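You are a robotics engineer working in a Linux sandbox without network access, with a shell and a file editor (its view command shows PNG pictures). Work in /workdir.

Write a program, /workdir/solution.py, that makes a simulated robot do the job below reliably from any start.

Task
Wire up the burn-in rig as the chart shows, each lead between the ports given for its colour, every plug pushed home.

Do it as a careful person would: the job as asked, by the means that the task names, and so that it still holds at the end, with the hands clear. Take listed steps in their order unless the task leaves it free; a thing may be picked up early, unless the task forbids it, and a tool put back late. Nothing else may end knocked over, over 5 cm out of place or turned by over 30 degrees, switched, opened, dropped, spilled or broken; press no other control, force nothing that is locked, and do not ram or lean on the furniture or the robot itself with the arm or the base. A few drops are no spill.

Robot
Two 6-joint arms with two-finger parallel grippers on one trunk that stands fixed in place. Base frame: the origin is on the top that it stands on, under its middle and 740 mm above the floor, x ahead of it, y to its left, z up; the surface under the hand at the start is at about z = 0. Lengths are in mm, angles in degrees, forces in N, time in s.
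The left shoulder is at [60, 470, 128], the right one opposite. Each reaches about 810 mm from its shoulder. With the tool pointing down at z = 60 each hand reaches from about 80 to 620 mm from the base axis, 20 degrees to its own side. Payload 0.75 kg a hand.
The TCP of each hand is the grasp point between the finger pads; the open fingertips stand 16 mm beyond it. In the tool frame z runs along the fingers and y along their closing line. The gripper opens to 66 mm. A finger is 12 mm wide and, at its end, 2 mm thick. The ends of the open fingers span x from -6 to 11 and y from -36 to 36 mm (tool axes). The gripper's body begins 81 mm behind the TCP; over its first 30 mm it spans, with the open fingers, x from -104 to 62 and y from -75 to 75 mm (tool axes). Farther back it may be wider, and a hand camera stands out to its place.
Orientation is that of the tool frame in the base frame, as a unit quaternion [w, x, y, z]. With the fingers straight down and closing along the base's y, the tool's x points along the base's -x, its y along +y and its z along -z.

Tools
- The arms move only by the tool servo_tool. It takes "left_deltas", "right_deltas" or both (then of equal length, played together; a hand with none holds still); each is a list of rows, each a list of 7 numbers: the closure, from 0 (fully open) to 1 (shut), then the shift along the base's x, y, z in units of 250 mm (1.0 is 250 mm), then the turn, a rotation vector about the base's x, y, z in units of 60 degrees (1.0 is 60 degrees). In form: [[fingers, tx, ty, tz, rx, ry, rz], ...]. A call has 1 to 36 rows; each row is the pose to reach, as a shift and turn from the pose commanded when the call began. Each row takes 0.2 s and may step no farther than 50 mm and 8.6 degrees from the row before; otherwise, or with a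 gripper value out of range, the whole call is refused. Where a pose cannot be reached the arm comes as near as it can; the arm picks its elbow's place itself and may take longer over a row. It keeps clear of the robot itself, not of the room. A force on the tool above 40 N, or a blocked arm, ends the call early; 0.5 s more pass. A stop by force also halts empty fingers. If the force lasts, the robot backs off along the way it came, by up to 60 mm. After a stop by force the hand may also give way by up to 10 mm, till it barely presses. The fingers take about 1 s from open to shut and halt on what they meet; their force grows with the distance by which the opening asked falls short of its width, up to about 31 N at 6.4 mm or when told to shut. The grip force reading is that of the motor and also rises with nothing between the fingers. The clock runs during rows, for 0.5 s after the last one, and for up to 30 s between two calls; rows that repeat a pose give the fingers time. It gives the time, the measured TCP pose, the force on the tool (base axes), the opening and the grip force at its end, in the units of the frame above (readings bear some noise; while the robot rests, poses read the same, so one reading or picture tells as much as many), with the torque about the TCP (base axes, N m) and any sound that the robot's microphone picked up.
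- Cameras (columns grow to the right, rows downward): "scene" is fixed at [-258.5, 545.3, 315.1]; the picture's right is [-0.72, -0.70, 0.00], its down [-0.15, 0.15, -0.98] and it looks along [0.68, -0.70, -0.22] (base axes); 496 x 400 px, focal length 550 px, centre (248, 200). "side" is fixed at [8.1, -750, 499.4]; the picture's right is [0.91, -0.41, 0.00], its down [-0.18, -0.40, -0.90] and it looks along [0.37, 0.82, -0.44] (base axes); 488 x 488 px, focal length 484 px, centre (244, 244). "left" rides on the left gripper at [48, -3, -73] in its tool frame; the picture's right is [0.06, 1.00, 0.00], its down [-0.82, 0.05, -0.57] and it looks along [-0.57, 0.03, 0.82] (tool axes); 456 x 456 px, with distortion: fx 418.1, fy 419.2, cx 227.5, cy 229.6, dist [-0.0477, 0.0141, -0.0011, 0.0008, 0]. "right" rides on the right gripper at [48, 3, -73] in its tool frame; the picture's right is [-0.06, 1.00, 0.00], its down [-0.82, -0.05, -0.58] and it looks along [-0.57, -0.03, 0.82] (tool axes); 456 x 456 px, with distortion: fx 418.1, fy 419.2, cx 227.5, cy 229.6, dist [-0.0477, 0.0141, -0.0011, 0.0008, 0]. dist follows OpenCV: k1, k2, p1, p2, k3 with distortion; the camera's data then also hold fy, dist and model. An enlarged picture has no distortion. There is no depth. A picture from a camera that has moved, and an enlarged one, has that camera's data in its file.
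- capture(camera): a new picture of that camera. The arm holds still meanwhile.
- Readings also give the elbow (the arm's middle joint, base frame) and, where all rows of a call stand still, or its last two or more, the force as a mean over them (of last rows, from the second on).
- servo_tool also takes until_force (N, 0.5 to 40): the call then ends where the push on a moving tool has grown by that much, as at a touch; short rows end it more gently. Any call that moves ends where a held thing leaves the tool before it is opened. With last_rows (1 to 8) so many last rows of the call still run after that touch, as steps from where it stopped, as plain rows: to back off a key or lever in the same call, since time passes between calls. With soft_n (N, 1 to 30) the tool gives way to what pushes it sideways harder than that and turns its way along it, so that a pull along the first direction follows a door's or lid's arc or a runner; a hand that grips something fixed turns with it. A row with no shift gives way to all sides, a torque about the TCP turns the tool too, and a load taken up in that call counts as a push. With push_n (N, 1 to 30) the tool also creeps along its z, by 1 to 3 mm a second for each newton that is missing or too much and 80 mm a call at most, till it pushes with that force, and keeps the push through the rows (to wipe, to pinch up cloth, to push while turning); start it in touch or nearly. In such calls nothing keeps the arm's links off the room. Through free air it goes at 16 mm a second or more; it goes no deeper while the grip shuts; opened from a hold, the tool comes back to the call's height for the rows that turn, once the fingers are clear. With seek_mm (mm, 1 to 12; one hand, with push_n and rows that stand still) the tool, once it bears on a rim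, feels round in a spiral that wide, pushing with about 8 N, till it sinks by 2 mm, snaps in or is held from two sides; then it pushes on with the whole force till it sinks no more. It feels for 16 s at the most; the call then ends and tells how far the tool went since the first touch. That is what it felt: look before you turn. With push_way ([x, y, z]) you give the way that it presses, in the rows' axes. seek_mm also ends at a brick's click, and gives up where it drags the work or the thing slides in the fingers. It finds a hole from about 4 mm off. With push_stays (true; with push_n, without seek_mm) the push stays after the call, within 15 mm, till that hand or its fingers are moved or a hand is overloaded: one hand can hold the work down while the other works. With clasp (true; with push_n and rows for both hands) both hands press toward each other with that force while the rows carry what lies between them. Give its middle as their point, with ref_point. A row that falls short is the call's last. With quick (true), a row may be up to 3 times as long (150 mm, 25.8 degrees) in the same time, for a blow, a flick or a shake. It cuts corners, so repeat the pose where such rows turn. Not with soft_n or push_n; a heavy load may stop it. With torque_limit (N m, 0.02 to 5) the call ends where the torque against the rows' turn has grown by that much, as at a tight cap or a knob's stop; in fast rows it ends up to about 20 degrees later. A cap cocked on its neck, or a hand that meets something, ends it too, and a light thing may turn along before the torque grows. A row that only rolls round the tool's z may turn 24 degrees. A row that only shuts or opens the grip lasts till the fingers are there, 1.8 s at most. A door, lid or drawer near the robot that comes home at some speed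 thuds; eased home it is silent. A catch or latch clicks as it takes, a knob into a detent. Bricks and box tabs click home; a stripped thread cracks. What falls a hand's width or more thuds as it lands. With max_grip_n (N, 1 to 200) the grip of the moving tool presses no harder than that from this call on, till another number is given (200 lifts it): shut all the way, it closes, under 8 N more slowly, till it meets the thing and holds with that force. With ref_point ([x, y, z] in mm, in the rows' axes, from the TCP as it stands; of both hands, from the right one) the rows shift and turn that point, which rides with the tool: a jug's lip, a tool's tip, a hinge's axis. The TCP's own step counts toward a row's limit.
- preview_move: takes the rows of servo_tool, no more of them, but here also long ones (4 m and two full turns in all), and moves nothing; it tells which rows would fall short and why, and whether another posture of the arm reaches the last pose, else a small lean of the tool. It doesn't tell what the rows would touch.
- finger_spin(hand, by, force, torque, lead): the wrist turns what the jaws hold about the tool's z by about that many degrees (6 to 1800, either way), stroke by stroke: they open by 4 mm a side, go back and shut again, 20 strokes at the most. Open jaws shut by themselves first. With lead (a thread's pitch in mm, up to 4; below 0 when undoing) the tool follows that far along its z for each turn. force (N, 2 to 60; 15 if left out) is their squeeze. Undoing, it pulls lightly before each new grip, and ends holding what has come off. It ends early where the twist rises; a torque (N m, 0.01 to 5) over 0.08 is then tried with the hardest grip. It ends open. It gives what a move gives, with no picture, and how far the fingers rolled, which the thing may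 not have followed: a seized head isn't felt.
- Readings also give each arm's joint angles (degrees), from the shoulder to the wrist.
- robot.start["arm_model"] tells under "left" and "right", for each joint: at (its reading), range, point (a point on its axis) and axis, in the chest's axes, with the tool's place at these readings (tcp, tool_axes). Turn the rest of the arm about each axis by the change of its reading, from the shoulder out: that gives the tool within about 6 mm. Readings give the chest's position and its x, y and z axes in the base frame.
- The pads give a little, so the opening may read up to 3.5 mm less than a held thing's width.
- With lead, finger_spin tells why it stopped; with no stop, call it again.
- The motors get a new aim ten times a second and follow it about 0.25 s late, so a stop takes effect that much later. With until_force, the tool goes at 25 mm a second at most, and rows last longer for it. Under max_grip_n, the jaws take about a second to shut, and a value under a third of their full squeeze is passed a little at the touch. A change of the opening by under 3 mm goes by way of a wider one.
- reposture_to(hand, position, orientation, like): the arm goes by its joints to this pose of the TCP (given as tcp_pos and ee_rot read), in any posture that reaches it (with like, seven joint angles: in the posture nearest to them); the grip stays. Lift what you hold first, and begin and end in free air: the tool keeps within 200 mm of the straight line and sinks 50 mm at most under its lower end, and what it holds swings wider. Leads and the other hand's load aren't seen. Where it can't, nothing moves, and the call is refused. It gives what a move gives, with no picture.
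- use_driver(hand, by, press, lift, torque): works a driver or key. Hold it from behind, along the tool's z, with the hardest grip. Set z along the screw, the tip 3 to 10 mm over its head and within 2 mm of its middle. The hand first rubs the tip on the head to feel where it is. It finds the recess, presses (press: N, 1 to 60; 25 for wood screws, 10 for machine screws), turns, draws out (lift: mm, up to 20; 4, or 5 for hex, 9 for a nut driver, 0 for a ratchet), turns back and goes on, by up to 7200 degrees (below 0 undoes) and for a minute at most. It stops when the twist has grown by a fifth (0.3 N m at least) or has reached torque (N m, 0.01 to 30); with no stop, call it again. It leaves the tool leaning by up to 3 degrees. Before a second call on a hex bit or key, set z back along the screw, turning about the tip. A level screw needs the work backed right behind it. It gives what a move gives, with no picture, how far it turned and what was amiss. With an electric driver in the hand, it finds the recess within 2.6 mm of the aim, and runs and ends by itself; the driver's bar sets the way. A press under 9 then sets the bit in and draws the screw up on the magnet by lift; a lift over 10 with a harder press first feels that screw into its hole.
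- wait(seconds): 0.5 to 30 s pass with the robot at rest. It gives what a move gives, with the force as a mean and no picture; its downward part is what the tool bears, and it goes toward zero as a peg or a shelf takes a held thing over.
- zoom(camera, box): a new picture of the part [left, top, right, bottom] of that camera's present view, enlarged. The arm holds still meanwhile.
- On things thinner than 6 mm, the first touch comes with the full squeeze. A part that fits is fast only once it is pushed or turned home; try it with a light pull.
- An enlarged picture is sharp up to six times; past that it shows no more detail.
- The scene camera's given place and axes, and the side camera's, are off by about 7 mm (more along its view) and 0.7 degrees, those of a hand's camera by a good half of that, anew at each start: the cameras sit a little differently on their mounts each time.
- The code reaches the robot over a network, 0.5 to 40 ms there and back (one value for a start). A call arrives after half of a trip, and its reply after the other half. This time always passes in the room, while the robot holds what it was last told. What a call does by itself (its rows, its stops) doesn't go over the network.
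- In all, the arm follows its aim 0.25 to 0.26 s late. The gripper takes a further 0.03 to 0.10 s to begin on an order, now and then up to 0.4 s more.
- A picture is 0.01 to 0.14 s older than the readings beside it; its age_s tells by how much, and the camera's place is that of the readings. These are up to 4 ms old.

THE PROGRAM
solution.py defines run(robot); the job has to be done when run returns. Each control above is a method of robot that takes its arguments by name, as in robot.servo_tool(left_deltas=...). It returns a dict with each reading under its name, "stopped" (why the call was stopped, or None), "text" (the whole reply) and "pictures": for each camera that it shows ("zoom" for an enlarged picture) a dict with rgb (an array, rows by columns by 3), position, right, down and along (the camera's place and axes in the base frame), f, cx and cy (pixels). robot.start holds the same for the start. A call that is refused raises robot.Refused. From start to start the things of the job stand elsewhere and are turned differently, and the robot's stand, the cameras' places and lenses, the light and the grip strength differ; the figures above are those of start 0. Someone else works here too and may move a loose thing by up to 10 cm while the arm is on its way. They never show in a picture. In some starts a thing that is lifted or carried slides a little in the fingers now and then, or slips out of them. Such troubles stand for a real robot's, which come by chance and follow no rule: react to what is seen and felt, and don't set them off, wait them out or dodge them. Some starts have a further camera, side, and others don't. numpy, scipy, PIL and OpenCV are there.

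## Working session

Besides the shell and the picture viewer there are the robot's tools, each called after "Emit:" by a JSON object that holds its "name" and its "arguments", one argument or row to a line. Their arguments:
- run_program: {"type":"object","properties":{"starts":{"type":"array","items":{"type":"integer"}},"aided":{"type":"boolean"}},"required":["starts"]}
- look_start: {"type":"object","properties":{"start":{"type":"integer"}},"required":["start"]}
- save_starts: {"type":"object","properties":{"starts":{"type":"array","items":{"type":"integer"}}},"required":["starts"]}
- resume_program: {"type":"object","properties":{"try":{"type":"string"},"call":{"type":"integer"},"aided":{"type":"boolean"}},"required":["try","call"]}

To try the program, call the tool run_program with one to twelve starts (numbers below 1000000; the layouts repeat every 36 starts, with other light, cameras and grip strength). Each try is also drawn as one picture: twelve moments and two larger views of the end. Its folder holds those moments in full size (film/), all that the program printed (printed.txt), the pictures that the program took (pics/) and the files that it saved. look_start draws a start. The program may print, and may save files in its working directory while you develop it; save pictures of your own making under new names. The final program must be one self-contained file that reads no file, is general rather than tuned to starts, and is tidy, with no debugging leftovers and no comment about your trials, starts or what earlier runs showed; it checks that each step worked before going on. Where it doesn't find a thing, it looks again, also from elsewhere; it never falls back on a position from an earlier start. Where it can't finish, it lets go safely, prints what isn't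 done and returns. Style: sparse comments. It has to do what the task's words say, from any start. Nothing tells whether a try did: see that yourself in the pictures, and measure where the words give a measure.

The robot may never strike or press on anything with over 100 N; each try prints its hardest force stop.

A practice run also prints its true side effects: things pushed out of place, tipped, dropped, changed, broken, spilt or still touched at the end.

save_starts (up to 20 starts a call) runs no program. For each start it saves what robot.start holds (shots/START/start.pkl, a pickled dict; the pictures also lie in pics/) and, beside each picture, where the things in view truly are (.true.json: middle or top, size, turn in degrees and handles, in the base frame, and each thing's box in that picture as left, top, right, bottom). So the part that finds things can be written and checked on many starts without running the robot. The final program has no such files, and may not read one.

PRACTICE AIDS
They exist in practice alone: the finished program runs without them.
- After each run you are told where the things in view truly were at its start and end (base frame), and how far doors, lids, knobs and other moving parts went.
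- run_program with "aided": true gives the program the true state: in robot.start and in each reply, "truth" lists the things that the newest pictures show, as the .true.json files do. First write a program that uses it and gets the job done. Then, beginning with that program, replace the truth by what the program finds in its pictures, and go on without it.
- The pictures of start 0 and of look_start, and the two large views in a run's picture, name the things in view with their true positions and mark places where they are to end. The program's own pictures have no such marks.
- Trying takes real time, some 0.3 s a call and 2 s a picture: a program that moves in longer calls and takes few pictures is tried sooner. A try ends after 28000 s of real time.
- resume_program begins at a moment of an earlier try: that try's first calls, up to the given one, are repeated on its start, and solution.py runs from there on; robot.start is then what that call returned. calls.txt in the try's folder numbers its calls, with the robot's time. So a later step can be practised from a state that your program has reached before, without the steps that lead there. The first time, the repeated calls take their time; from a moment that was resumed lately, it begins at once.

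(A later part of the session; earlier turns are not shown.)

```bash
cd /workdir && cat src/g_job.py
```

```text
def squared(plug, gap):
    """A plug in the hand's frame once the pads have closed on it, or None if they have closed on something else."""
    slack = -0.2 if 'usb' in plug.kind else 0.3
    fits = [k for k, size in ((1, plug.width), (2, plug.height)) if -2 < gap - size < slack]
    if not fits:
        return None
    k = max(fits, key=lambda k: abs(plug.T[1, k]))
    ahead = unit(plug.T[:3, 0] * [1, 0, 1])
    side = Y * np.sign(-ahead[0])
    R = np.transpose([ahead, side, np.cross(ahead, side)]) @ turn(X * 90 * (k == 2 and 'usb' in plug.kind))
    return plug.at(pose(plug.middle * [1, 0, 1] - R @ plug.centre, R))


def takes(arm, grasp):
    return headroom(grasp.T, grasp.gap, 3) > -1 and arm.reaches(grasp.T, above(grasp.T))


def serves(arm, held, port):
    """Whether the arm can plug in what it holds like this."""
    T = socket(port) @ inverse(held.T)
    return (held.T[1, 1] > 0.7 and headroom(T, 25, 3) > 0
            and arm.reaches(moved(T, 6 * X), moved(T, [-45, 0, CARRY_Z - PORT_Z])))


def as_held(plug, grasp):
    return squared(plug.at(inverse(grasp.T) @ plug.T), plug.breadth - 1)


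class Job:
    BLOCKED = 2.2
    # middle and reach of the bench
    WHOLE = (-200, 10), 460
    # shifts of a plug: to nudge it clear, to park it out of another lead's way, to bring it within reach of an arm
    NUDGES = np.array([s for s in product((-25, 0, 25, 50), (-40, -22, 0, 22, 40), [0]) if any(s)], float)
    PARKS = lattice((-35, 0, 30, 60), np.arange(-120, 121, 15))
    RELAYS = lattice(np.arange(-130, 181, 22), np.arange(-300, 301, 15))
    # what each hand's camera looks at to cover the bench: x, y, distance, lean, yaw
    STATIONS = {'left': [(-90, 120, 300, 35, -25), (-210, 100, 360, 15, -35), (-190, 290, 360, 12, -10),
                         (-80, 290, 300, 30, 15)],
                'right': [(-90, -20, 300, 35, 25), (-220, -60, 360, 12, 20), (-220, -250, 360, 15, -40),
                          (-90, -290, 300, 28, -15), (-90, -150, 300, 30, 0)]}

    def __init__(self, robot):
        self.robot, self.bench = robot, Bench()
        self.arms = [Arm(robot, 'left'), Arm(robot, 'right')]
        self.out = list(self.arms)
        self.tries, self.doubts = dict.fromkeys(PORTS, 0), dict.fromkeys(PORTS, 0)
        self.surveyed, self.doubted, self.searches, self.pressed = False, None, 0, []
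        self.chance = np.random.default_rng(0)
        # a fit that has too little to go on ends in one of the last three
        self.faults = Trouble, robot.Refused, ValueError, LookupError, cv2.error

    def use(self, arm):
        """Take the other arm out of the way."""
        others, self.out = [a for a in self.out if a is not arm], list(self.arms)
        for other in others:
            other.travel(other.base @ pose([260, 390 * other.sign, 220], attitude(0)))
        self.out = [arm]

    def nearest(self, place):
        return sorted(self.arms, key=lambda arm: -arm.sign * carry(inverse(arm.base), place)[1])

    def view_from(self, arm, T, seated=False):
        arm.travel(T)
        return arm.look().without([] if seated else self.bench.seated.values())

    def sweep(self, arm, stations, seated=False, z=5):
        """A picture for each station, from as near its direction as the arm can come."""
        self.use(arm)
        arm.opening, views = GAP, []
        changes = sorted(product(range(0, 31, 6), range(-75, 76, 15)), key=lambda c: 2.5 * c[0] + abs(c[1]))
        for x, y, distance, lean, yaw in stations:
            poses = (arm.vantage(np.array([x, y, z]), distance, lean + a, yaw + b) for a, b in changes)
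            T = next((T for T in poses if T is not None), None)
            if T is not None:
                views.append(self.view_from(arm, T, seated))
        return views

    def begin(self):
        """Calibrate both arms against the rig, and their cameras against their fingers."""
        first = {arm: [arm.look(self.robot.start['pictures'][arm.side])] for arm in self.arms}
        for arm, views in first.items():
            for x, y, tilt in ((300, 150, 10), (260, 120, 20), (300, 220, 5), (340, 130, -5), (240, 180, 15)):
                if not arm.fixes:
                    arm.move(pose([x, y * arm.sign, 200], attitude(tilt)), hold=1)
                    views.append(arm.look())
            if not arm.fixes:
                raise Trouble('the rig was not found')
        for arm, views in first.items():
            y = carry(arm.base, [400, 0, 0])[1] + arm.sign * np.array([130, 0, 150, 240, 190])
            for extra in (0, 12, -12):
                views += self.sweep(arm, zip((-60, -90, -150, -80, -40), y, (200, 300, 340, 280, 170),
                                             (52, 38, 25, 30, 25), arm.sign * np.array([-10, -35, 0, 25, -50]) + extra))
                if arm.find_fingers(views):
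                    break

    def read_chart(self):
        """Look along the back of the rig until every name on the chart has been read."""
        entries = []
        for (z, lean), y in product(((140, 65), (90, 52), (190, 72)), (-150, -70, 120, 200, 280, 30, -230)):
            for view in self.sweep(self.nearest([0, y, 0])[0], [(130 + 0.36 * z, y, 410, lean, 0)], z=z):
                entries += chart_entries(view)
            if chart := wiring(entries):
                return CHART.update(chart)
        raise Trouble('the chart could not be read')

    def survey(self):
        """Look the bench over. A missing plug is sought at each lump of its colour, and next time from elsewhere."""
        bench, views = self.bench, []
        shift = np.array([(0, 0, 0, 0, 0), (45, -40, -50, 20, 15), (-70, 70, 40, -8, -20)][self.searches % 3])
        for arm in sorted(self.arms, key=lambda a: a not in self.out):
            views += self.sweep(arm, self.STATIONS[arm.side] + shift * [1, arm.sign, 1, 1, arm.sign])
        bench.note(views, *self.WHOLE)
        for colour in bench.missing():
            places = blobs([view.without(bench.loose) for view in views], colour, *self.WHOLE)
            for place in places[:2 + self.searches]:
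                if colour in bench.missing():
                    with suppress(Unseen):
                        self.close_ups(self.nearest(place)[0], place, (0, 60, -60)[self.searches % 3])
        bench.follow_cables(views)
        self.surveyed, self.searches = True, self.searches + 1 if bench.missing() else 0
        return views

    def close_ups(self, arm, place, facing):
        """Three pictures of a place from directions far enough apart to show how high things lie."""
        self.use(arm)
        options = [(attitude(lean, yaw)[:, 2], yaw, arm.vantage(place, 175, lean, yaw))
                   for lean in (8, 22, 35, 47, 58) for yaw in range(-120, 121, 20)]
        options = [o for o in options if o[2] is not None]
        if len(options) < 3:
            raise Unseen
        rays, yaws = np.array([o[0] for o in options]), np.array([o[1] for o in options])
        triples = np.array(list(combinations(range(len(options)), 3)))
        a, b, c = rays[triples.T]
        spread = norm(np.cross(b - a, c - a)) / norm(np.array([b - a, c - b, a - c])).max(0)
        merit = 4 * np.minimum(spread, 0.5) + rays[triples, 2].mean(1) * -1.5 - np.ptp(yaws[triples], axis=1) / 400
        merit += (rays[triples] @ attitude(25, facing)[:, 2]).max(1)
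        chosen = sorted(triples[merit.argmax()], key=lambda k: yaws[k])
        if abs(yaws[chosen[0]] - facing) < abs(yaws[chosen[2]] - facing):
            chosen.reverse()
        arm.opening = GAP
        views = [self.view_from(arm, options[k][2]) for k in chosen]
        self.bench.note(views, place, 100)
        return views

    def inspect(self, arm, plug):
        """The plug as it lies now, and what is around it."""
        for _ in range(2):
            views, before = self.close_ups(arm, plug.middle - 6 * plug.T[:3, 0], plug.yaw), plug
            alike = [p for p in self.bench.loose if (p.colour, p.kind) == (plug.colour, plug.kind)]
            plug = min(alike, key=lambda p: norm(p.middle - before.middle), default=None)
            if plug is None:
                break
            if norm(plug.middle - before.middle) < 25:
                return plug, Clutter(views, plug.middle - 6 * plug.T[:3, 0], self.bench.plugs())
            if len(self.bench.open_ports(plug.colour)) == 2:
                break
        raise Unseen

    def direct_arm(self, plug, port, arms=None):
        """An arm that can both take the plug and plug it in, if there is one."""
        for tilt, arm in product((25, 32, 15, 3), arms or self.nearest((plug.middle + socket(port)[:3, 3]) / 2)):
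            grasp = Grasp(plug.middle, plug.yaw, tilt)
            if takes(arm, grasp) and serves(arm, as_held(plug, grasp), port):
                return arm
        return None

    def fetching_arm(self, plug):
        """The nearest arm that can take the plug at all."""
        arms = self.nearest(plug.middle)
        return next((arm for flip, arm, tilt in product((0, 180), arms, (25, 32, 15, 3))
                     if takes(arm, Grasp(plug.middle, plug.yaw + flip, tilt))), arms[0])

    def handy(self, plug, port):
        """Whether one arm could take a plug from here to its port, even if it came to lie a little differently."""
        return all(self.direct_arm(plug.at(moved(plug.T, [6, y, 0, 0, 0, -y])), port) for y in (-10, 10))

    def plan(self):
        """The plug to move next, its port, and the shifts to choose from if it is only to be laid elsewhere."""
        layout = self.bench.layout()
        outlook = {lead: cost + 2 * len(lead.loose) + 0.5 * max(sum(map(self.tries.get, CHART[lead.colour])) - 8, 0)
                   for lead, cost in layout.outlook.items()}
        lead, best = min(outlook, key=outlook.get), (0.9, None)
        if len(lead.loose) == 2 and layout.outlook[lead] > 1.2:
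            for plug, port in (move for other in outlook for move in other.errands):
                for _, ease, laid in layout.places(plug, self.PARKS)[:5]:
                    ease -= 0.8 * self.tries[port]
                    if ease > best[0]:
                        ease -= 0.7 * (self.handy(plug, port) and not self.handy(laid, port))
                        best = max(best, (ease, (plug, port, self.PARKS)), key=lambda offer: offer[0])
        if best[1]:
            return best[1]
        _, moves, _ = min(lead.ways, key=lambda way: way[0] + 0.6 * sum(not self.direct_arm(*move) for move in way[1]))
        plug, port = moves[0]
        taut = any(norm(p.tail - seated_in(port).tail) > LEAD - 20 for p in lead.loose if p is not plug)
        return plug, port, self.RELAYS if taut and not self.tries[port] else None

    def step(self):
        """Bring one plug nearer to its port."""
        plug, port, shifts = self.plan()
        self.tries[port] += 1
        arm = self.direct_arm(plug, port) or self.fetching_arm(plug)
        plug, clutter = self.inspect(arm, plug)
        if (self.direct_arm(plug, port) or arm) is not arm and not self.direct_arm(plug, port, [arm]):
            arm = self.direct_arm(plug, port)
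            plug, clutter = self.inspect(arm, plug)
        grasps, doubt = self.grasps(arm, plug, port, clutter), self.doubts[port]
        grasp = next((g for g in grasps if g.firm), None)
        blocked = grasp is None or grasp.harm + doubt > self.BLOCKED
        if blocked:
            grasp = min(grasps, key=lambda g: g.cost + g.firm * max(doubt, 0) + min(doubt, 0) * self.chance.random())
        self.confirm(arm, plug, grasp)
        self.surveyed, self.doubts[port] = False, min(doubt, 0) - 0.8 if blocked else max(doubt, 0) + 1.2
        self.straddle(arm, plug, grasp)
        if blocked:
            return self.nudge(arm, plug, grasp)
        held = self.pick(arm, plug, grasp)
        self.doubts[port] = 0
        if shifts is None and serves(arm, held, port) and self.plug_in(arm, held, port):
            self.bench.move(plug, seated_in(port))
            self.let_go(arm)
            self.surveyed = bool(self.bench.open_ports(plug.colour))
        else:
            self.lay_down(arm, plug, held, port, self.RELAYS if shifts is None else shifts)

    def grasps(self, arm, plug, port, clutter):
        """The grasps that this arm can make, the best first. Those from which it can plug in count as better."""
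        tried, found = set(), []
        for grasp in clutter.grasps(plug):
            kind, entry = (grasp.yaw, grasp.tilt, grasp.firm), moved(grasp.T, grasp.run * turn(Z * plug.yaw)[:, 0])
            if kind not in tried and min(headroom(T, grasp.gap, 3) for T in (entry, grasp.T)) > -1:
                tried.add(kind)
                if takes(arm, grasp):
                    found.append(grasp)
        if not found:
            raise Trouble(f'there is no way to get at the {plug.colour} plug')
        return sorted(found, key=lambda g: g.cost + 1.5 * (not serves(arm, as_held(plug, g), port)))

    def confirm(self, arm, plug, grasp):
        """Look from just above that the plug is still there, unless it has since been found in the same place."""
        arm.opening = grasp.gap + 14
        now = plug.fitted([self.view_from(arm, above(grasp.T), seated=True)], [3, 3, 0.3, 1, 1, 6])
        shifted = now.match < 0.3 or norm((now.middle - plug.middle) @ plug.T[:3, :3] / [5, 2.5, 5]) > 1
        if shifted and (self.doubted is None or norm(self.doubted.middle - plug.middle) > 2):
            self.doubted = plug
            raise Unseen

    def descend(self, arm, T):
        """Says whether the fingers got all the way down."""
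        way = T[:3, 2]
        near = moved(T, -14 * way)
        arm.move(near, speed=45)
        for _ in range(3):
            if abs(between(arm.hand, near)[:3] @ T[:3, 1]) < 0.8:
                break
            arm.arrive(near, way)
        arm.move(T, speed=18, touch=4)
        high = between(T, arm.hand)[2]
        if abs(high) > 1.2 and (high < 3.8 or arm.force[2] < 3):
            arm.arrive(T, way, 3)
        return between(T, arm.hand)[2] < 3.8

    def straddle(self, arm, plug, grasp):
        """Bring the open fingers down around a plug; wider, if one of them lands on it."""
        entry = moved(grasp.T, grasp.run * turn(Z * plug.yaw)[:, 0])
        if grasp.run:
            arm.move(above(entry), speed=80)
        for wider in (0, 3.2, 6.4):
            arm.opening = grasp.gap + wider
            if self.descend(arm, entry):
                break
        if grasp.run:
            arm.move(grasp.T, speed=20, touch=4)

    def pick(self, arm, plug, grasp):
        """Grip and lift the plug. Gives it with its pose in the hand's frame."""
        # a light touch shows whether a cable is caught too; if so, take hold above it
        arm.grip(plug.breadth - 1.5)
        if arm.gap > plug.breadth + 0.6:
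            arm.grip(grasp.gap + 2)
            for _ in range(3):
                if abs(arm.arrive(moved(grasp.T, max(plug.middle[2] - grasp.low - 0.5, 1.5) * Z), Z, 2)[2]) < 0.7:
                    break
            arm.grip(plug.breadth - 1.5)
        if arm.gap > plug.breadth + 0.6:
            raise Trouble(f'something is caught with the {plug.colour} plug')
        arm.grip(HOLD)
        held = squared(plug.at(inverse(arm.hand) @ plug.T), arm.gap)
        if not held:
            raise Trouble(f'the fingers closed to {arm.gap} mm on the {plug.colour} plug')
        ahead = turn(Z * plug.yaw)[:, 0]
        back = grasp.back and not self.bench.tautens(plug.middle, -grasp.back * ahead)
        clear = moved(arm.hand, -grasp.back * ahead + 1.5 * Z if back else -6 * ahead + 8 * Z)
        arm.move(clear, moved(clear, 28 * Z), speed=50)
        return held

    def in_hand(self, arm, held):
        """Look where the plug sits in the fingers, and correct held by that. Gives the picture, or None if unsure."""
        if arm.gap < 6:
            raise Trouble(f'the {held.colour} plug slipped out of the fingers')
        view = arm.look()
        view.hide_only_pads(arm.gap)
        fits = []
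        for pitch, slide in product((0, -14, 14), (0, -3, 3)):
            guess = held.at(view.hand @ held.shifted(np.array([slide, 0, slide, 0, pitch, 0])))
            fits.append(guess.fitted([view], [1.5, 0.5, 1.5, 1, 6, 1], (3, 1.5, 0.8)))
            if fits[0].match > 0.65:
                break
        plug = max(fits, key=lambda p: p.match + 0.25 * (p is fits[0]))
        if plug.match < 0.45:
            return None
        held.T = inverse(view.hand) @ plug.T
        return view

    def push(self, arm, held, mouth):
        """Put the tip in the mouth of a port and press until the plug snaps home. Says whether it did."""
        def hand_at(x):
            return moved(mouth, x * X) @ inverse(held.T)

        def tip():
            return carry(arm.hand @ held.T, held.tip * X) - mouth[:3, 3]

        for _ in range(5):
            arm.arrive(hand_at(-held.tip - 2), X)
            if abs(tip()[1:]).max() < 0.6:
                break
        arm.heard.discard('snap')
        arm.move(hand_at(4 - held.tip), speed=10, touch=0)
        for force in (3, 6, 9, 12, 15):
            before = tip()[0]
            if 'snap' in arm.heard and before > held.tip - 0.5:
                break
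            arm.press(hand_at(min(before - held.tip + 4, 2)), force * X)
            if tip()[0] - before < 0.5 and ('snap' in arm.heard or before < 1 and force > 3):
                break
        return 'snap' in arm.heard

    def plug_in(self, arm, held, port):
        """Says whether the plug is now home; if not, it is still in the hand."""
        def hand_at(x, z=0):
            return moved(socket(port), [x, 0, z]) @ inverse(held.T)

        mark = next(m for m in MARKS if m.name == port)
        arm.travel(hand_at(-45, CARRY_Z - PORT_Z), speed=120, above=CARRY_Z - 5)
        arm.move(hand_at(-held.tip - 24), hand_at(-held.tip - 14), speed=60, hold=1)
        for offset in ((0, 0, 0), (0, 0, 0.9), (0, 0, -0.9), (0, 1, 0), (0, -1, 0)):
            view = self.in_hand(arm, held)
            if view is None or headroom(hand_at(0), arm.gap, 0) < 0 or arm.posture(hand_at(3), elbow=25) is None:
                break
            mouth = moved(socket(port), offset)
            uv, score = mark.find(view, 10)
            if score > 0.7:
                steps = view.px(mark.place + mark.axes) - view.px(mark.place)
                mouth = moved(mouth, np.linalg.solve(steps.T, uv - view.px(mark.place)) @ mark.axes)
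            if self.push(arm, held, mouth):
                return True
            arm.move(hand_at(-held.tip - 14), speed=30, hold=1)
        arm.move(moved(arm.hand, [-15, 0, 25]), speed=60)
        return False

    def let_go(self, arm):
        """Ease off, open the fingers a little and draw them back."""
        if arm.opening <= max(HOLD, arm.gap - 0.5):
            arm.send([moved(arm.command, between(arm.command, arm.aim(arm.q, np.zeros(6))) * s) for s in (0.5, 1)])
            arm.grip(arm.gap + 9)
        T = arm.hand
        if T[2, 3] < 70:
            arm.move(moved(T, -16 * T[:3, 2]), above(T), speed=70)

    def lay_down(self, arm, plug, held, port, shifts):
        """Lay the plug in a clear place, if possible one from where an arm can take it to its port."""
        def hand_for(laid):
            # a plug on edge is tipped over, one way or the other
            rolls = (0,) if abs(held.T[1, 1]) > 0.7 else (54, 126)[::(-1) ** self.tries[port]]
            poses = (laid.shifted(np.array([0, 0, 0, roll, 0, 0])) @ inverse(held.T) for roll in rolls)
            poses = (moved(T, Z * max(1.5, 1.5 - headroom(T, arm.gap + 9))) for T in poses)
            return next((T for T in poses if T[2, 3] < 35 and arm.reaches(T, moved(T, CARRY_Z * Z))), None)

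        best, goal = np.inf, None
        for cost, _, laid in self.bench.layout().places(plug, shifts):
            if cost < best and hand_for(laid) is not None:
                cost += 0 if self.handy(laid, port) else 0.7 if shifts is self.PARKS else 4
                if cost < best:
                    best, goal = cost, laid
        if goal is None:
            raise Trouble(f'there is no place to lay the {plug.colour} plug')
        T = hand_for(goal)
        arm.travel(moved(T, (CARRY_Z - 5) * Z), speed=120, above=CARRY_Z - 5)
        arm.move(moved(T, 13 * Z), speed=90)
        arm.move(T, speed=30)
        self.bench.move(plug, goal)
        self.let_go(arm)

    def nudge(self, arm, plug, grasp):
        """Slide the plug a little way aside, so that it comes free of what lies on or against it."""
        layout = self.bench.layout()
        lead = layout.leads[plug.colour]

        def cost(shift):
            laid, passing = (plug.at(moved(plug.T, shift * share)) for share in (1, 0.4))
            return (sum(other.hinders(laid) for other in layout.others(lead)) + lead.after(plug, laid).strain
                    + sum(crowds(p, passing) * (3 if p.port else 0.7) for p in self.bench.plugs() if p is not plug)
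                    + 9 * ramp(abs(laid.middle[:2] - [-155, 20]), np.array([85, 300]), np.array([185, 450])).sum()
                    + norm(shift) / 100 + self.chance.random() / 3)

        arm.grip(plug.breadth - 2 if grasp.firm else HOLD)
        start = moved(grasp.T, (-6 if grasp.gap == HOLD else 1.5) * Z)
        for shift in sorted(self.NUDGES, key=cost):
            T = moved(start, shift)
            if headroom(T, arm.gap + 9) > 0 and arm.reaches(T, above(T)) and not self.bench.tautens(plug.middle, shift):
                arm.move(start, T, speed=35, touch=0)
                arm.move(moved(grasp.T, shift + 2 * Z), speed=20, touch=0)
                self.bench.move(plug, plug.at(moved(plug.T, shift)))
                break
        self.let_go(arm)

    def check(self, ports):
        """Look at these ports again. Says whether all their plugs were home."""
        verdicts = []
        for box in list(SHADES)[::1 if self.arms[0] in self.out else -1]:
            row = [port for port in PORTS if port.startswith(box) and port in ports]
            for pair in (row[k:k + 2] for k in range(0, len(row), 2)):
                y = np.mean([PORTS[port][1] for port in pair])
                arm = self.nearest([0, y, 0])[0]
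                stations = [(-25, y, 190, 15, -30 * arm.sign), (-15, y, 190, 42, 10 * arm.sign)]
                views = self.sweep(arm, stations, seated=True)
                verdicts += [self.check_port(arm, port, views) for port in pair]
        return all(verdicts)

    def check_port(self, arm, port, views):
        """Says whether the plug was home. One that stands out a little or is hard to see is felt for and pressed in."""
        bench, home = self.bench, seated_in(port)
        guesses = (home.at(home.T @ pose(x * X, turn(Z * yaw))) for x in (0, -6) for yaw in (0, -12, 12, -22, 22))
        plug = max((guess.fitted(views, [2, 0.5, 0.2, 3, 4, 5]) for guess in guesses), key=lambda p: p.score)
        hole = max((mark.find(view, 4)[1] for mark in MARKS if mark.name == port for view in views), default=0)
        seen, presses = plug.score > 0.5, self.pressed.count(port)
        there = seen or port in bench.seated and hole < 0.8
        if there and port in bench.seated and (plug.T[0, 3] > -1 - 1.5 * presses if seen else presses):
            return True
        if there and self.press_in(arm, port, plug if seen else home, views):
            bench.loose = [p for p in bench.loose if p.colour != home.colour or norm(p.middle - home.middle) > 15]
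            bench.seated[port] = seated_in(port)
        elif bench.seated.pop(port, None):
            self.surveyed = False
        return False

    def press_in(self, arm, port, plug, views):
        """Says whether there was a plug to press."""
        others = [p for p in self.bench.plugs() if norm(p.middle - plug.middle) > 15]
        clutter = Clutter(views, plug.middle, [plug, *others])
        grasp = min(self.grasps(arm, plug, port, clutter), key=lambda g: g.cost + 50 * (not g.firm))
        arm.opening = grasp.gap
        arm.travel(above(grasp.T))
        self.pressed.append(port)
        self.straddle(arm, plug, grasp)
        arm.grip(HOLD)
        there = arm.gap > plug.height - 2
        goal = moved(arm.hand, max(-plug.T[0, 3], 0) * X)
        for force in (5, 9, 12) if there else ():
            arm.press(goal, force * X)
        self.let_go(arm)
        return there

    def recover(self):
        """Put down whatever a hand still holds."""
        self.surveyed = False
        for arm in self.arms:
            if arm.opening == HOLD and headroom(arm.hand, arm.gap) > 8:
                T = moved(arm.hand, min(-70 - arm.hand[0, 3], 0) * X)
                with suppress(*self.faults):
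                    arm.move(T, moved(T, (6 - headroom(T, arm.gap + 9)) * Z), speed=50)
            with suppress(*self.faults):
                self.let_go(arm)

    def run(self):
        """Says whether every plug was seen to be home in the end."""
        self.begin()
        self.read_chart()
        for _ in range(120):
            try:
                if any('pop' in arm.heard for arm in self.arms):
                    for arm in self.arms:
                        arm.heard.clear()
                    self.pressed.clear()
                    self.check(list(self.bench.seated))
                elif len(self.bench.seated) == len(PORTS):
                    if self.check(PORTS) and not any('pop' in arm.heard for arm in self.arms):
                        return True
                elif not self.surveyed:
                    self.survey()
                elif self.bench.loose:
                    self.step()
                elif self.searches < 9:
                    self.check(PORTS.keys() - self.bench.seated)
                    self.surveyed = False
                else:
                    break
            except Unseen:
                self.surveyed = False
            except self.faults as trouble:
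                print('Trying again:', trouble)
                self.recover()
        return False


def run(robot):
    job, done = Job(robot), False
    try:
        done = job.run()
        job.use(None)
    except job.faults as trouble:
        print('Stopped:', trouble)
        job.recover()
    if not done:
        todo = [f'no plug in {port}' for port in PORTS if port not in job.bench.seated]
        print('Not done:', ', '.join(todo) or 'the last check of the plugs')
```

```bash
cd /workdir && cat src/a_head.py src/b_view.py
```

```text
"""Wire up the burn-in rig.

All places are in the rig's frame: x into its front face, y to the left, z up from the bench, in mm and degrees.
Each arm calibrates itself against the rig's ports and lettering.
"""
from contextlib import suppress
from copy import copy
from functools import cached_property, lru_cache
from itertools import combinations, permutations, product

import cv2
import numpy as np
from scipy import ndimage
from scipy.linalg import block_diag
from scipy.optimize import least_squares
from scipy.sparse import coo_matrix
from scipy.sparse.csgraph import connected_components, dijkstra
from scipy.spatial import KDTree
from scipy.spatial.transform import Rotation

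# how the chart prints each lead's colour, against white paper
INKS = {'black': (0.1, 0.1, 0.1), 'red': (0.85, 0.2, 0.2), 'yellow': (1, 0.8, 0.2), 'blue': (0.2, 0.4, 0.85),
        'green': (0.25, 0.6, 0.3), 'white': (1, 1, 1)}
COLOURS = list(INKS)
# the two ports of each lead, filled in when the chart is read
CHART = dict.fromkeys(COLOURS, ())
# port: kind, y, and the width, y and z of its label
PORTS = {
    'SUPPLY OUT': ('dc', 252.9, 14.3, 253.0, 38.0),
    'HUB DC': ('dc', 194.0, 9.2, 193.9, 38.07),
    'HUB 1': ('usb-a', 152.0, 2.8, 152.45, 38.0),
    'HUB 2': ('usb-a', 110.0, 3.9, 110.15, 38.13),
    'HUB 3': ('usb-a', 68.0, 3.9, 68.15, 37.97),
    'DOCK A IN': ('usb-c', 16.0, 6.9, 15.9, 38.03),
    'DOCK A SENSE': ('jack', -26.1, 22.6, -26.3, 38.04),
    'DOCK B IN': ('usb-c', -76.2, 6.9, -76.3, 38.03),
    'DOCK B SENSE': ('jack', -118.3, 22.6, -118.5, 38.04),
    'LOGGER USB': ('usb-c', -171.4, 14.0, -171.5, 38.1),
    'LOGGER A': ('jack', -213.5, 5.0, -213.55, 37.92),
    'LOGGER B': ('jack', -255.55, 4.2, -255.6, 38.0),
}
PORT_Z, RIG_TOP, CARRY_Z = 24.0, 46.1, 65.0
HOLES = {'dc': (6.3, 6.3), 'usb-a': (13.0, 5.3), 'usb-c': (9.4, 3.7), 'jack': (4.4, 4.4)}
# plug: length, width, height and corner radius of its body, length of its metal tip
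PLUGS = {'dc': (28, 12, 11, 3.8, 10), 'usb-a': (30, 17, 10, 2.1, 9), 'usb-c': (26, 13, 9, 2.25, 6.5),
         'jack': (27, 11, 10, 3.5, 14)}
# length of the boot behind a plug; radius and length of a cable
BOOT, CABLE, LEAD = 12.0, 1.75, 370.0
# box: grey of its case, grey of its print
SHADES = {'SUPPLY': (30, 140), 'HUB': (90, 15), 'DOCK A': (135, 15), 'DOCK B': (135, 15), 'LOGGER': (40, 140)}
# lettering on the lids: box, text, x, y, width, height
LIDS = [
    ('SUPPLY', 'SUPPLY', 10.3, 252.35, 46.5, 8.3), ('SUPPLY', '12V 3A', 26.3, 252.95, 22, 5),
    ('HUB', 'HUB', 10.3, 130.85, 25.5, 8.2), ('HUB', 'PELWISKET', 58.6, 130.7, 38.5, 5),
    ('DOCK A', 'DOCK', 10.35, -0.1, 35.5, 8.2), ('DOCK A', 'A', 10.55, -23.55, 7.6, 8.2),
    ('DOCK B', 'DOCK', 10.4, -92.25, 35.5, 8.2), ('DOCK B', 'B', 10.35, -115.9, 7, 8.2),
    ('LOGGER', 'LOGGER', 10.4, -213.9, 51, 8.3),
]
X, Y, Z = np.eye(3)
# openings of the fingers: the widest, and one that holds a plug hard but cannot crush a cable
GAP, HOLD = 66.0, 2.2
# the edge of a fingertip in the hand's frame, and how fast the finger widens and thickens from there
TIP_Z, TIP_FRONT, TIP_BACK = 16.0, -1.8, 8.7
WIDENING, THICKENING = 0.19, 0.47


class Trouble(Exception):
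    """A step did not work out."""


class Unseen(Trouble):
    """A plug is not to be seen where it should be."""


def turn(v):
    return cv2.Rodrigues(np.radians(np.asarray(v, float)))[0]


def turn_of(R):
    return np.degrees(Rotation.from_matrix(R).as_rotvec())


def norm(v):
    return np.linalg.norm(v, axis=-1)


def unit(v):
    return v / np.maximum(norm(v), 1e-9)[..., None]


def pose(p=(0, 0, 0), R=np.eye(3)):
    T = np.eye(4)
    T[:3, :3], T[:3, 3] = R, p
    return T


def inverse(T):
    return pose(-T[:3, :3].T @ T[:3, 3], T[:3, :3].T)


def carry(T, P):
    return np.asarray(P, float) @ T[:3, :3].T + T[:3, 3]


def moved(T, d):
    return pose(T[:3, 3] + d[:3], turn(d[3:]) @ T[:3, :3] if len(d) > 3 else T[:3, :3])


def between(A, B):
    return np.r_[B[:3, 3] - A[:3, 3], turn_of(B[:3, :3] @ A[:3, :3].T)]


def attitude(tilt, yaw=0.0):
    """The hand pointing down, its fingers swung forward by tilt."""
    return turn(Z * yaw) @ turn(Y * (180 - tilt))


def wrap(angle):
    return (angle + 180) % 360 - 180


def peak(a, b, c):
    return 0.5 * (a - c) / np.minimum(a - 2 * b + c, -1e-9)


def ramp(x, low, high):
    return np.clip((x - low) / (high - low), 0, 1)


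def lattice(*axes):
    return np.stack(np.meshgrid(*axes, indexing='ij'), -1).astype(float)


MAT = lattice(np.arange(-300, -25, 4), np.arange(-400, 270, 4), [0]).reshape(-1, 3)


def socket(port):
    return pose([0, PORTS[port][1], PORT_Z])


class View:
    """A picture with the pose T of its camera."""

    def __init__(self, picture):
        self.rgb = picture['rgb'].astype(np.float32)
        self.grey = cv2.GaussianBlur(self.rgb[..., :2].mean(2), (0, 0), 0.6)
        self.size = np.array(self.grey.shape[::-1])
        self.f = np.array([picture['f'], picture.get('fy', picture['f'])])
        self.c = np.array([picture['cx'], picture['cy']]) - 0.5
        self.dist = np.array(picture.get('dist', np.zeros(5)), float)
        axes = np.array([picture['right'], picture['down'], picture['along']]).T
        self.reported = pose(picture['position'], Rotation.from_matrix(axes).as_matrix())
        self.T = self.reported
        self.fingers = self.hidden = np.zeros(self.grey.shape, bool)

    def px(self, P, T=None):
        T = self.T if T is None else T
        c = (np.asarray(P, float) - T[:3, 3]) @ T[:3, :3]
        z = np.maximum(c[..., 2], 1)
        x, y = np.clip(c[..., 0] / z, -2, 2), np.clip(c[..., 1] / z, -2, 2)
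        k1, k2, p1, p2 = self.dist[:4]
        r = x * x + y * y
        g = 1 + k1 * r + k2 * r * r + 2 * (p1 * y + p2 * x)
        return np.stack([x * g + p2 * r, y * g + p1 * r], -1) * self.f + self.c

    def shows(self, uv):
        k = np.rint(uv).astype(int)
        inside = ((k >= 1) & (k < self.size - 1)).all(-1)
        k = np.clip(k, 0, self.size - 1)
        return inside & ~self.hidden[k[..., 1], k[..., 0]]

    def merit(self, P):
        """How well it shows some points on the bench: the nearer and the steeper, the better."""
        ray = self.T[:3, 3] - P
        return self.shows(self.px(P)) * 300 * ray[..., 2] / norm(ray) ** 2

    def covered(self, P, margin=0):
        """The pixels behind the convex hull of some points."""
        mask = np.zeros(self.grey.shape, np.uint8)
        hull = cv2.convexHull(np.rint(self.px(P)).astype(np.int32))
        cv2.fillConvexPoly(mask, hull, 1)
        cv2.polylines(mask, [hull], True, 1, 1 + 2 * int(margin))
        return mask > 0

    def finger(self, side, gap, margin=0):
        points = [[x, side * (gap / 2 + y), TIP_Z - d] for d in (0, 70) for y in (0, 0.4 + THICKENING * d)
                  for x in (TIP_FRONT - WIDENING * d, TIP_BACK + WIDENING * d)]
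        return self.covered(carry(self.hand, points), margin)

    def hide_fingers(self, gap):
        self.fingers = self.hidden = self.finger(-1, gap, 5) | self.finger(1, gap, 5)

    def hide_only_pads(self, gap):
        pads = [lattice((-25, TIP_BACK + 1), side * (gap / 2 + np.array([0.6, 2])), (0, TIP_Z)) for side in (-1, 1)]
        self.hidden = np.any([self.covered(carry(self.hand, pad.reshape(-1, 3))) for pad in pads], 0)

    def without(self, plugs):
        """The same picture with these plugs blanked out."""
        view = copy(self)
        view.hidden = np.any([self.hidden, *(self.covered(plug.skin, 1) for plug in plugs)], 0)
        return view

    @cached_property
    def balanced(self):
        """The picture in units of the mat's grey."""
        uv = self.px(MAT)
        uv = uv[self.shows(uv) & (sample(self.fingers.astype(np.float32), uv) == 0)]
        seen = sample(self.rgb, uv) if len(uv) > 30 else self.rgb[~self.fingers]
        grey = seen[np.ptp(seen, axis=1) <= np.percentile(np.ptp(seen, axis=1), 70)]
        return self.rgb / np.maximum(np.percentile(grey, 60, axis=0), 10).astype(np.float32)

    @cached_property
    def paints(self):
        """For each lead, how much each pixel looks like it."""
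        image = cv2.GaussianBlur(self.balanced, (0, 0), 0.7)
        r, g, b = cv2.split(image)
        top, low = image.max(2), image.min(2)
        tint = (top - low) / (top + 0.3)
        mat = ((tint < 0.1) & (abs(g - 1) < 0.4) & ~self.hidden).astype(np.float32)
        light = (cv2.blur(g * mat, (91, 91)) + 0.02) / (cv2.blur(mat, (91, 91)) + 0.02)

        def over(p, q):
            return (p - q) / (p + q + 0.3)

        black, shiny = (ramp(top / light, *limits) * ramp(tint, 0.3, 0.2) * ~self.fingers
                        for limits in ((0.6, 0.4), (0.76, 0.62)))
        return {'black': np.maximum(black, shiny * cv2.morphologyEx(black, cv2.MORPH_CLOSE, np.ones((19, 19)))),
                'red': ramp(over(r, g), 0.17, 0.35) * ramp(over(r, g) - over(g, b), -0.05, 0.1),
                'yellow': ramp(over(g, b), 0.23, 0.43) * ramp(over(r, g), -0.08, 0),
                'blue': ramp(over(b, g), 0.08, 0.24),
                'green': ramp(over(g, np.maximum(r, b)), 0.05, 0.2),
                'white': ramp(low / light, 1.15, 1.45) * ramp(tint, 0.27, 0.19)}

    @cached_property
    def bare(self):
        """How much each pixel shows no lead at all."""
        return 1 - np.max(list(self.paints.values()), 0)

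    @cached_property
    def contrasts(self):
        """For each lead, a picture that falls off at the outline of its plugs."""
        return {**self.paints, 'black': -np.log(cv2.GaussianBlur(self.grey, (0, 0), 0.8) + 8),
                'white': 1.5 * cv2.GaussianBlur(self.balanced.min(2), (0, 0), 0.8)}


def sample(image, uv):
    uv = np.asarray(uv, np.float32)
    flat = uv.reshape(-1, 2)
    sheet = np.resize(flat, (len(flat) // 1000 + 1, 1000, 2))
    values = cv2.remap(image, sheet, None, cv2.INTER_LINEAR, borderMode=cv2.BORDER_REPLICATE)
    return values.reshape(-1, *image.shape[2:])[:len(flat)].reshape(uv.shape[:-1] + image.shape[2:])


class Mark:
    """A flat pattern at a known place on the rig."""

    def __init__(self, name, place, down, size, art, ground, margin):
        self.name, self.place, self.axes = name, np.array(place, float), np.array([-Y, down])
        self.size, self.art = np.array(size, float), art.astype(np.float32)
        self.ground, self.margin = ground, margin

    def template(self, scale, blur=0.9):
        n = 2 * np.ceil((self.size / 2 + self.margin) * scale).astype(int) + 1
        shape = np.array(self.art.shape[::-1])
        k = self.size * scale * 3 / shape
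        art = cv2.GaussianBlur(self.art, (0, 0), max(0.3, 0.4 / k[0]), sigmaY=max(0.3, 0.4 / k[1]))
        shift = (n * 3 - 1) / 2 - k * (shape - 1) / 2
        art = cv2.warpAffine(art, np.c_[np.diag(k), shift], tuple(n * 3), borderValue=self.ground)
        return cv2.GaussianBlur(cv2.resize(art, tuple(n), interpolation=cv2.INTER_AREA), (0, 0), blur)

    def find(self, view, reach):
        """Its pixel and how well it matches there, within reach pixels of where it is expected."""
        at = view.px(self.place)
        scale = norm(view.px(self.place + self.axes) - at)
        if not view.shows(at) or (scale * self.size).min() < 2.5 or (scale * self.size).max() > 400:
            return None, 0.0
        template = self.template(scale)
        n = np.array(template.shape[::-1]) // 2 + reach
        grid = np.dstack(np.meshgrid(np.arange(-n[0], n[0] + 1), np.arange(-n[1], n[1] + 1))) / scale
        score = cv2.matchTemplate(sample(view.grey, view.px(self.place + grid @ self.axes)), template,
                                  cv2.TM_CCOEFF_NORMED)
        j, i = np.unravel_index(score.argmax(), score.shape)
        if min(i, j) == 0 or max(i, j) == 2 * reach:
            return None, 0.0
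        shift = (np.array([i + peak(*score[j, i - 1:i + 2]), j + peak(*score[j - 1:j + 2, i])]) - reach) / scale
        corners = shift + (self.size / 2 + self.margin) * [[1, 1], [1, -1], [-1, 1], [-1, -1]]
        if not view.shows(view.px(self.place + corners @ self.axes)).all():
            return None, 0.0
        return view.px(self.place + shift @ self.axes), float(score[j, i])


def lettering(text, case, ink):
    sheet = np.zeros((200, 130 * len(text) + 60), np.uint8)
    cv2.putText(sheet, text, (30, 150), cv2.FONT_HERSHEY_SIMPLEX, 5, 255, 24)
    x, y, w, h = cv2.boundingRect(sheet)
    return case + (ink - case) * (sheet[y:y + h, x:x + w] / 255)


def rig_marks():
    marks = []
    for port, (kind, y, width, label_y, label_z) in PORTS.items():
        box, text = port.rsplit(' ', 1)
        case, ink = SHADES[box]
        w, h = HOLES[kind]
        a, b = np.meshgrid(*(np.linspace(-1, 1, 160) * (s / 2 + 0.6) for s in (w, h)))
        out = np.hypot(a, b) - w / 2 if w == h else np.maximum(abs(a) - w / 2, abs(b) - h / 2)
        art = np.where(out < 0, 12, np.where(out < 0.61, 95, case))
        marks.append(Mark(port, (0, y, PORT_Z), -Z, (w + 1.2, h + 1.2), art, case, 2.0))
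        marks.append(Mark(port + ' label', (0.37, label_y, label_z), -Z, (width, 6.1),
                          lettering(text, case, ink), case, 2.0))
    for box, text, x, y, w, h in LIDS:
        marks.append(Mark('lid', (x, y, RIG_TOP), -X, (w, h), lettering(text, *SHADES[box]), SHADES[box][0], 2.5))
    marks.append(Mark('display', (47.8, -213.6, RIG_TOP), -X, (92, 30), np.zeros((60, 184)), 1, 5.0))
    return marks


MARKS = rig_marks()


def locate(view, reaches):
    """Fit the camera's pose to the marks. Gives the marks that agree and the information matrix of the fit."""
    slack = np.array([20, 20, 20, 5, 5, 5.0])
    for reach in reaches:
        found = [(m, *m.find(view, reach)) for m in MARKS]
        found = [(m, uv) for m, uv, score in found if score > 0.7]
        if len(found) < 4:
            return [], None
        places, pixels = np.array([m.place for m, _ in found]), np.array([uv for _, uv in found])

        def misfit(d):
            return np.r_[(view.px(places, moved(view.T, d)) - pixels).ravel(), d / slack]

        fit = least_squares(misfit, np.zeros(6), loss='soft_l1', max_nfev=25)
        fit = least_squares(misfit, fit.x, loss='cauchy', f_scale=0.5, max_nfev=25)
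        view.T = moved(view.T, fit.x)
    good = norm(view.px(places) - pixels) < 1.2
    at = view.px(places[good])
    J = np.array([(view.px(places[good], moved(view.T, d)) - at).ravel() for d in np.eye(6) * 0.01]) / 0.01
    return [m for (m, _), ok in zip(found, good) if ok], J @ J.T / 0.15 ** 2 + np.diag(slack ** -2)


def search_rig(view):
    """Find the rig by the names on its lids, with nothing known but the camera's reported pose."""
    guesses = []
    across, ahead = np.meshgrid(240 - np.arange(481.0), 180 - np.arange(361.0))
    grain = np.random.default_rng(0).random(across.shape, np.float32) * 3
    eye, along = view.reported[:3, 3], view.reported[:3, 2]
    middle = eye + along * (RIG_TOP - eye[2]) / min(along[2], -0.3)
    for yaw in range(-20, 21, 5):
        R = turn(Z * yaw)
        plane = middle + np.dstack([ahead, across, 0 * across]) @ R.T
        image = sample(view.grey, view.px(plane, view.reported)) + grain
        for mark in MARKS:
            if mark.name == 'lid' and mark.size[0] > 25 and mark.size[1] > 6:
                template = mark.template(np.ones(2))
                score = cv2.matchTemplate(image, template, cv2.TM_CCOEFF_NORMED)
                j, i = np.unravel_index(score.argmax(), score.shape)
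                place = plane[j + template.shape[0] // 2, i + template.shape[1] // 2]
                guesses.append((score[j, i], pose(place - R @ mark.place, R)))
    fits = []
    for _, rig in sorted(guesses, key=lambda g: -g[0])[:4]:
        view.T = inverse(rig) @ view.reported
        fits.append((*locate(view, (12, 4, 3)), view.T))
    marks, information, view.T = max(fits, key=lambda f: len(f[0]))
    return marks, information


def likeness(ink, text):
    """How much a patch of print looks like this text."""
    x, y, w, h = cv2.boundingRect((ink > 0.5 * ink.max()).astype(np.uint8))
    if w < 3 or h < 12:
        return -1
    word = cv2.resize(lettering(text.replace(' ', ''), 0, 1), (w, h), interpolation=cv2.INTER_AREA)
    a, b = (cv2.GaussianBlur(image, (0, 0), 1.5).ravel() for image in (ink[y:y + h, x:x + w], word))
    return np.corrcoef(a, b)[0, 1] - np.log(w / h / 0.62 / len(text)) ** 2


def chart_entries(view):
    """For each boxed name on the chart: the colour of the lead drawn up to it, and its likeness to each port's name."""
    across, up = np.meshgrid(np.arange(450, -400, -0.5), np.arange(330, -10, -0.5))
    uv = view.px(np.dstack([130 + 0.34 * up, across, 0.94 * up]))
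    grey = sample(view.grey, uv)
    ink = 1 - grey / (cv2.dilate(cv2.blur(grey, (5, 5)), np.ones((21, 21))) + 1)
    sheet = np.dstack([sample(view.rgb, uv), ink, view.shows(uv)]).astype(np.float32)
    for outline in cv2.findContours((ink < 0.13).astype(np.uint8), cv2.RETR_LIST, cv2.CHAIN_APPROX_SIMPLE)[0]:
        corners = outline[(outline[:, 0] @ [[-1, 1, 1, -1], [-1, -1, 1, 1]]).argmax(0), 0].astype(np.float32)
        sides = norm(corners - np.roll(corners, 1, 0)) / [56, 256, 56, 256]
        if abs(sides - 1).max() > 0.25 or abs(cv2.contourArea(outline) / cv2.contourArea(corners) - 1.05) > 0.07:
            continue
        H = cv2.getPerspectiveTransform(corners, np.float32([[20, 0], [276, 0], [276, 56], [20, 56]]))
        cell = cv2.warpPerspective(sheet, H, (296, 56))
        text = cell[6:-6, 24:-24, 3]
        inked = np.flatnonzero(text.max(0) > max(0.5 * text.max(), 0.15))
        if cell[..., 4].min() < 0.5 or len(inked) < 30:
            continue
        paper, *ends = (np.median(part, (0, 1))[:3] for part in (cell, cell[22:34, 2:12], cell[22:34, -12:-2]))
        tint = max(ends / paper, key=lambda end: norm(end - 1))
        words = np.hsplit(text, [inked[np.diff(inked).argmax()] + 4])
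        yield (min(INKS, key=lambda colour: norm(tint - INKS[colour])),
               np.array([sum(map(likeness, words, port.rsplit(' ', 1))) for port in PORTS]))


def wiring(entries):
    """The two ports for each colour, or None while the entries leave any doubt."""
    votes = np.zeros((len(PORTS), len(COLOURS)))
    for colour, likenesses in entries:
        second, best = np.sort(likenesses)[-2:]
        votes[likenesses.argmax(), COLOURS.index(colour)] += best > 0.7 and best - second > 0.05
    chart = {colour: tuple(port for port, row in zip(PORTS, votes) if row[k] > 0.7 * row.sum())
             for k, colour in enumerate(COLOURS)}
    return chart if all(len(ports) == 2 for ports in chart.values()) else None


def edge_line(grey, a, b, outward):
    """The straight dark-to-light edge near the stretch from a to b."""
    normal = (b - a)[::-1] * [1, -1] / norm(b - a)
    normal *= np.sign(normal @ outward)
    steps = np.arange(-5, 5.01, 0.25)
    points = a + (b - a) * np.linspace(0.15, 0.85, 16)[:, None]
    rise = np.gradient(sample(grey, points[:, None] + steps[:, None] * normal), axis=1)
    weight = np.maximum(rise - 0.4 * rise.max(1, keepdims=True), 0) + 1e-9
    points = points + ((weight * steps).sum(1) / weight.sum(1))[:, None] * normal
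    dx, dy, x, y = cv2.fitLine(points.astype(np.float32), cv2.DIST_HUBER, 0, 0.01, 0.01).ravel()
    return np.cross([x, y, 1], [dx, dy, 0])


def finger_corners(views):
    """Pixels of the front and back corner of each open fingertip: what stays dark from view to view."""
    view, corners = views[-1], []
    grey = cv2.GaussianBlur(np.percentile([v.rgb.max(2) for v in views], 55, axis=0), (0, 0), 0.7)
    padded = np.pad(np.log(grey + 10), 100, 'edge')
    for inward in (1, -1):
        tip = view.px(carry(view.hand, [[x, -inward * GAP / 2, TIP_Z] for x in (TIP_FRONT, TIP_BACK)]))
        i, j = np.rint(tip.mean(0)).astype(int)
        shape = 1 - view.finger(-inward, GAP)[j - 36:j + 36, i - 30:i + 30].astype(np.float32)
        score = cv2.matchTemplate(padded[j + 4:j + 196, i + 10:i + 190], shape, cv2.TM_CCOEFF_NORMED)
        front, back = tip + cv2.minMaxLoc(score)[3] - 60
        for _ in range(2):
            end = edge_line(grey, back, front, [inward, 0])
            points = np.cross(end, [edge_line(grey, front, front + [-9 * inward, 23], [inward, 0]),
                                    edge_line(grey, back + [-5 * inward, 2], back + [-35 * inward, 12], [0, -1])])
            front, back = points[:, :2] / (points[:, 2:] + 1e-12)
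        corners += [front, back]
    return np.array(corners)
```

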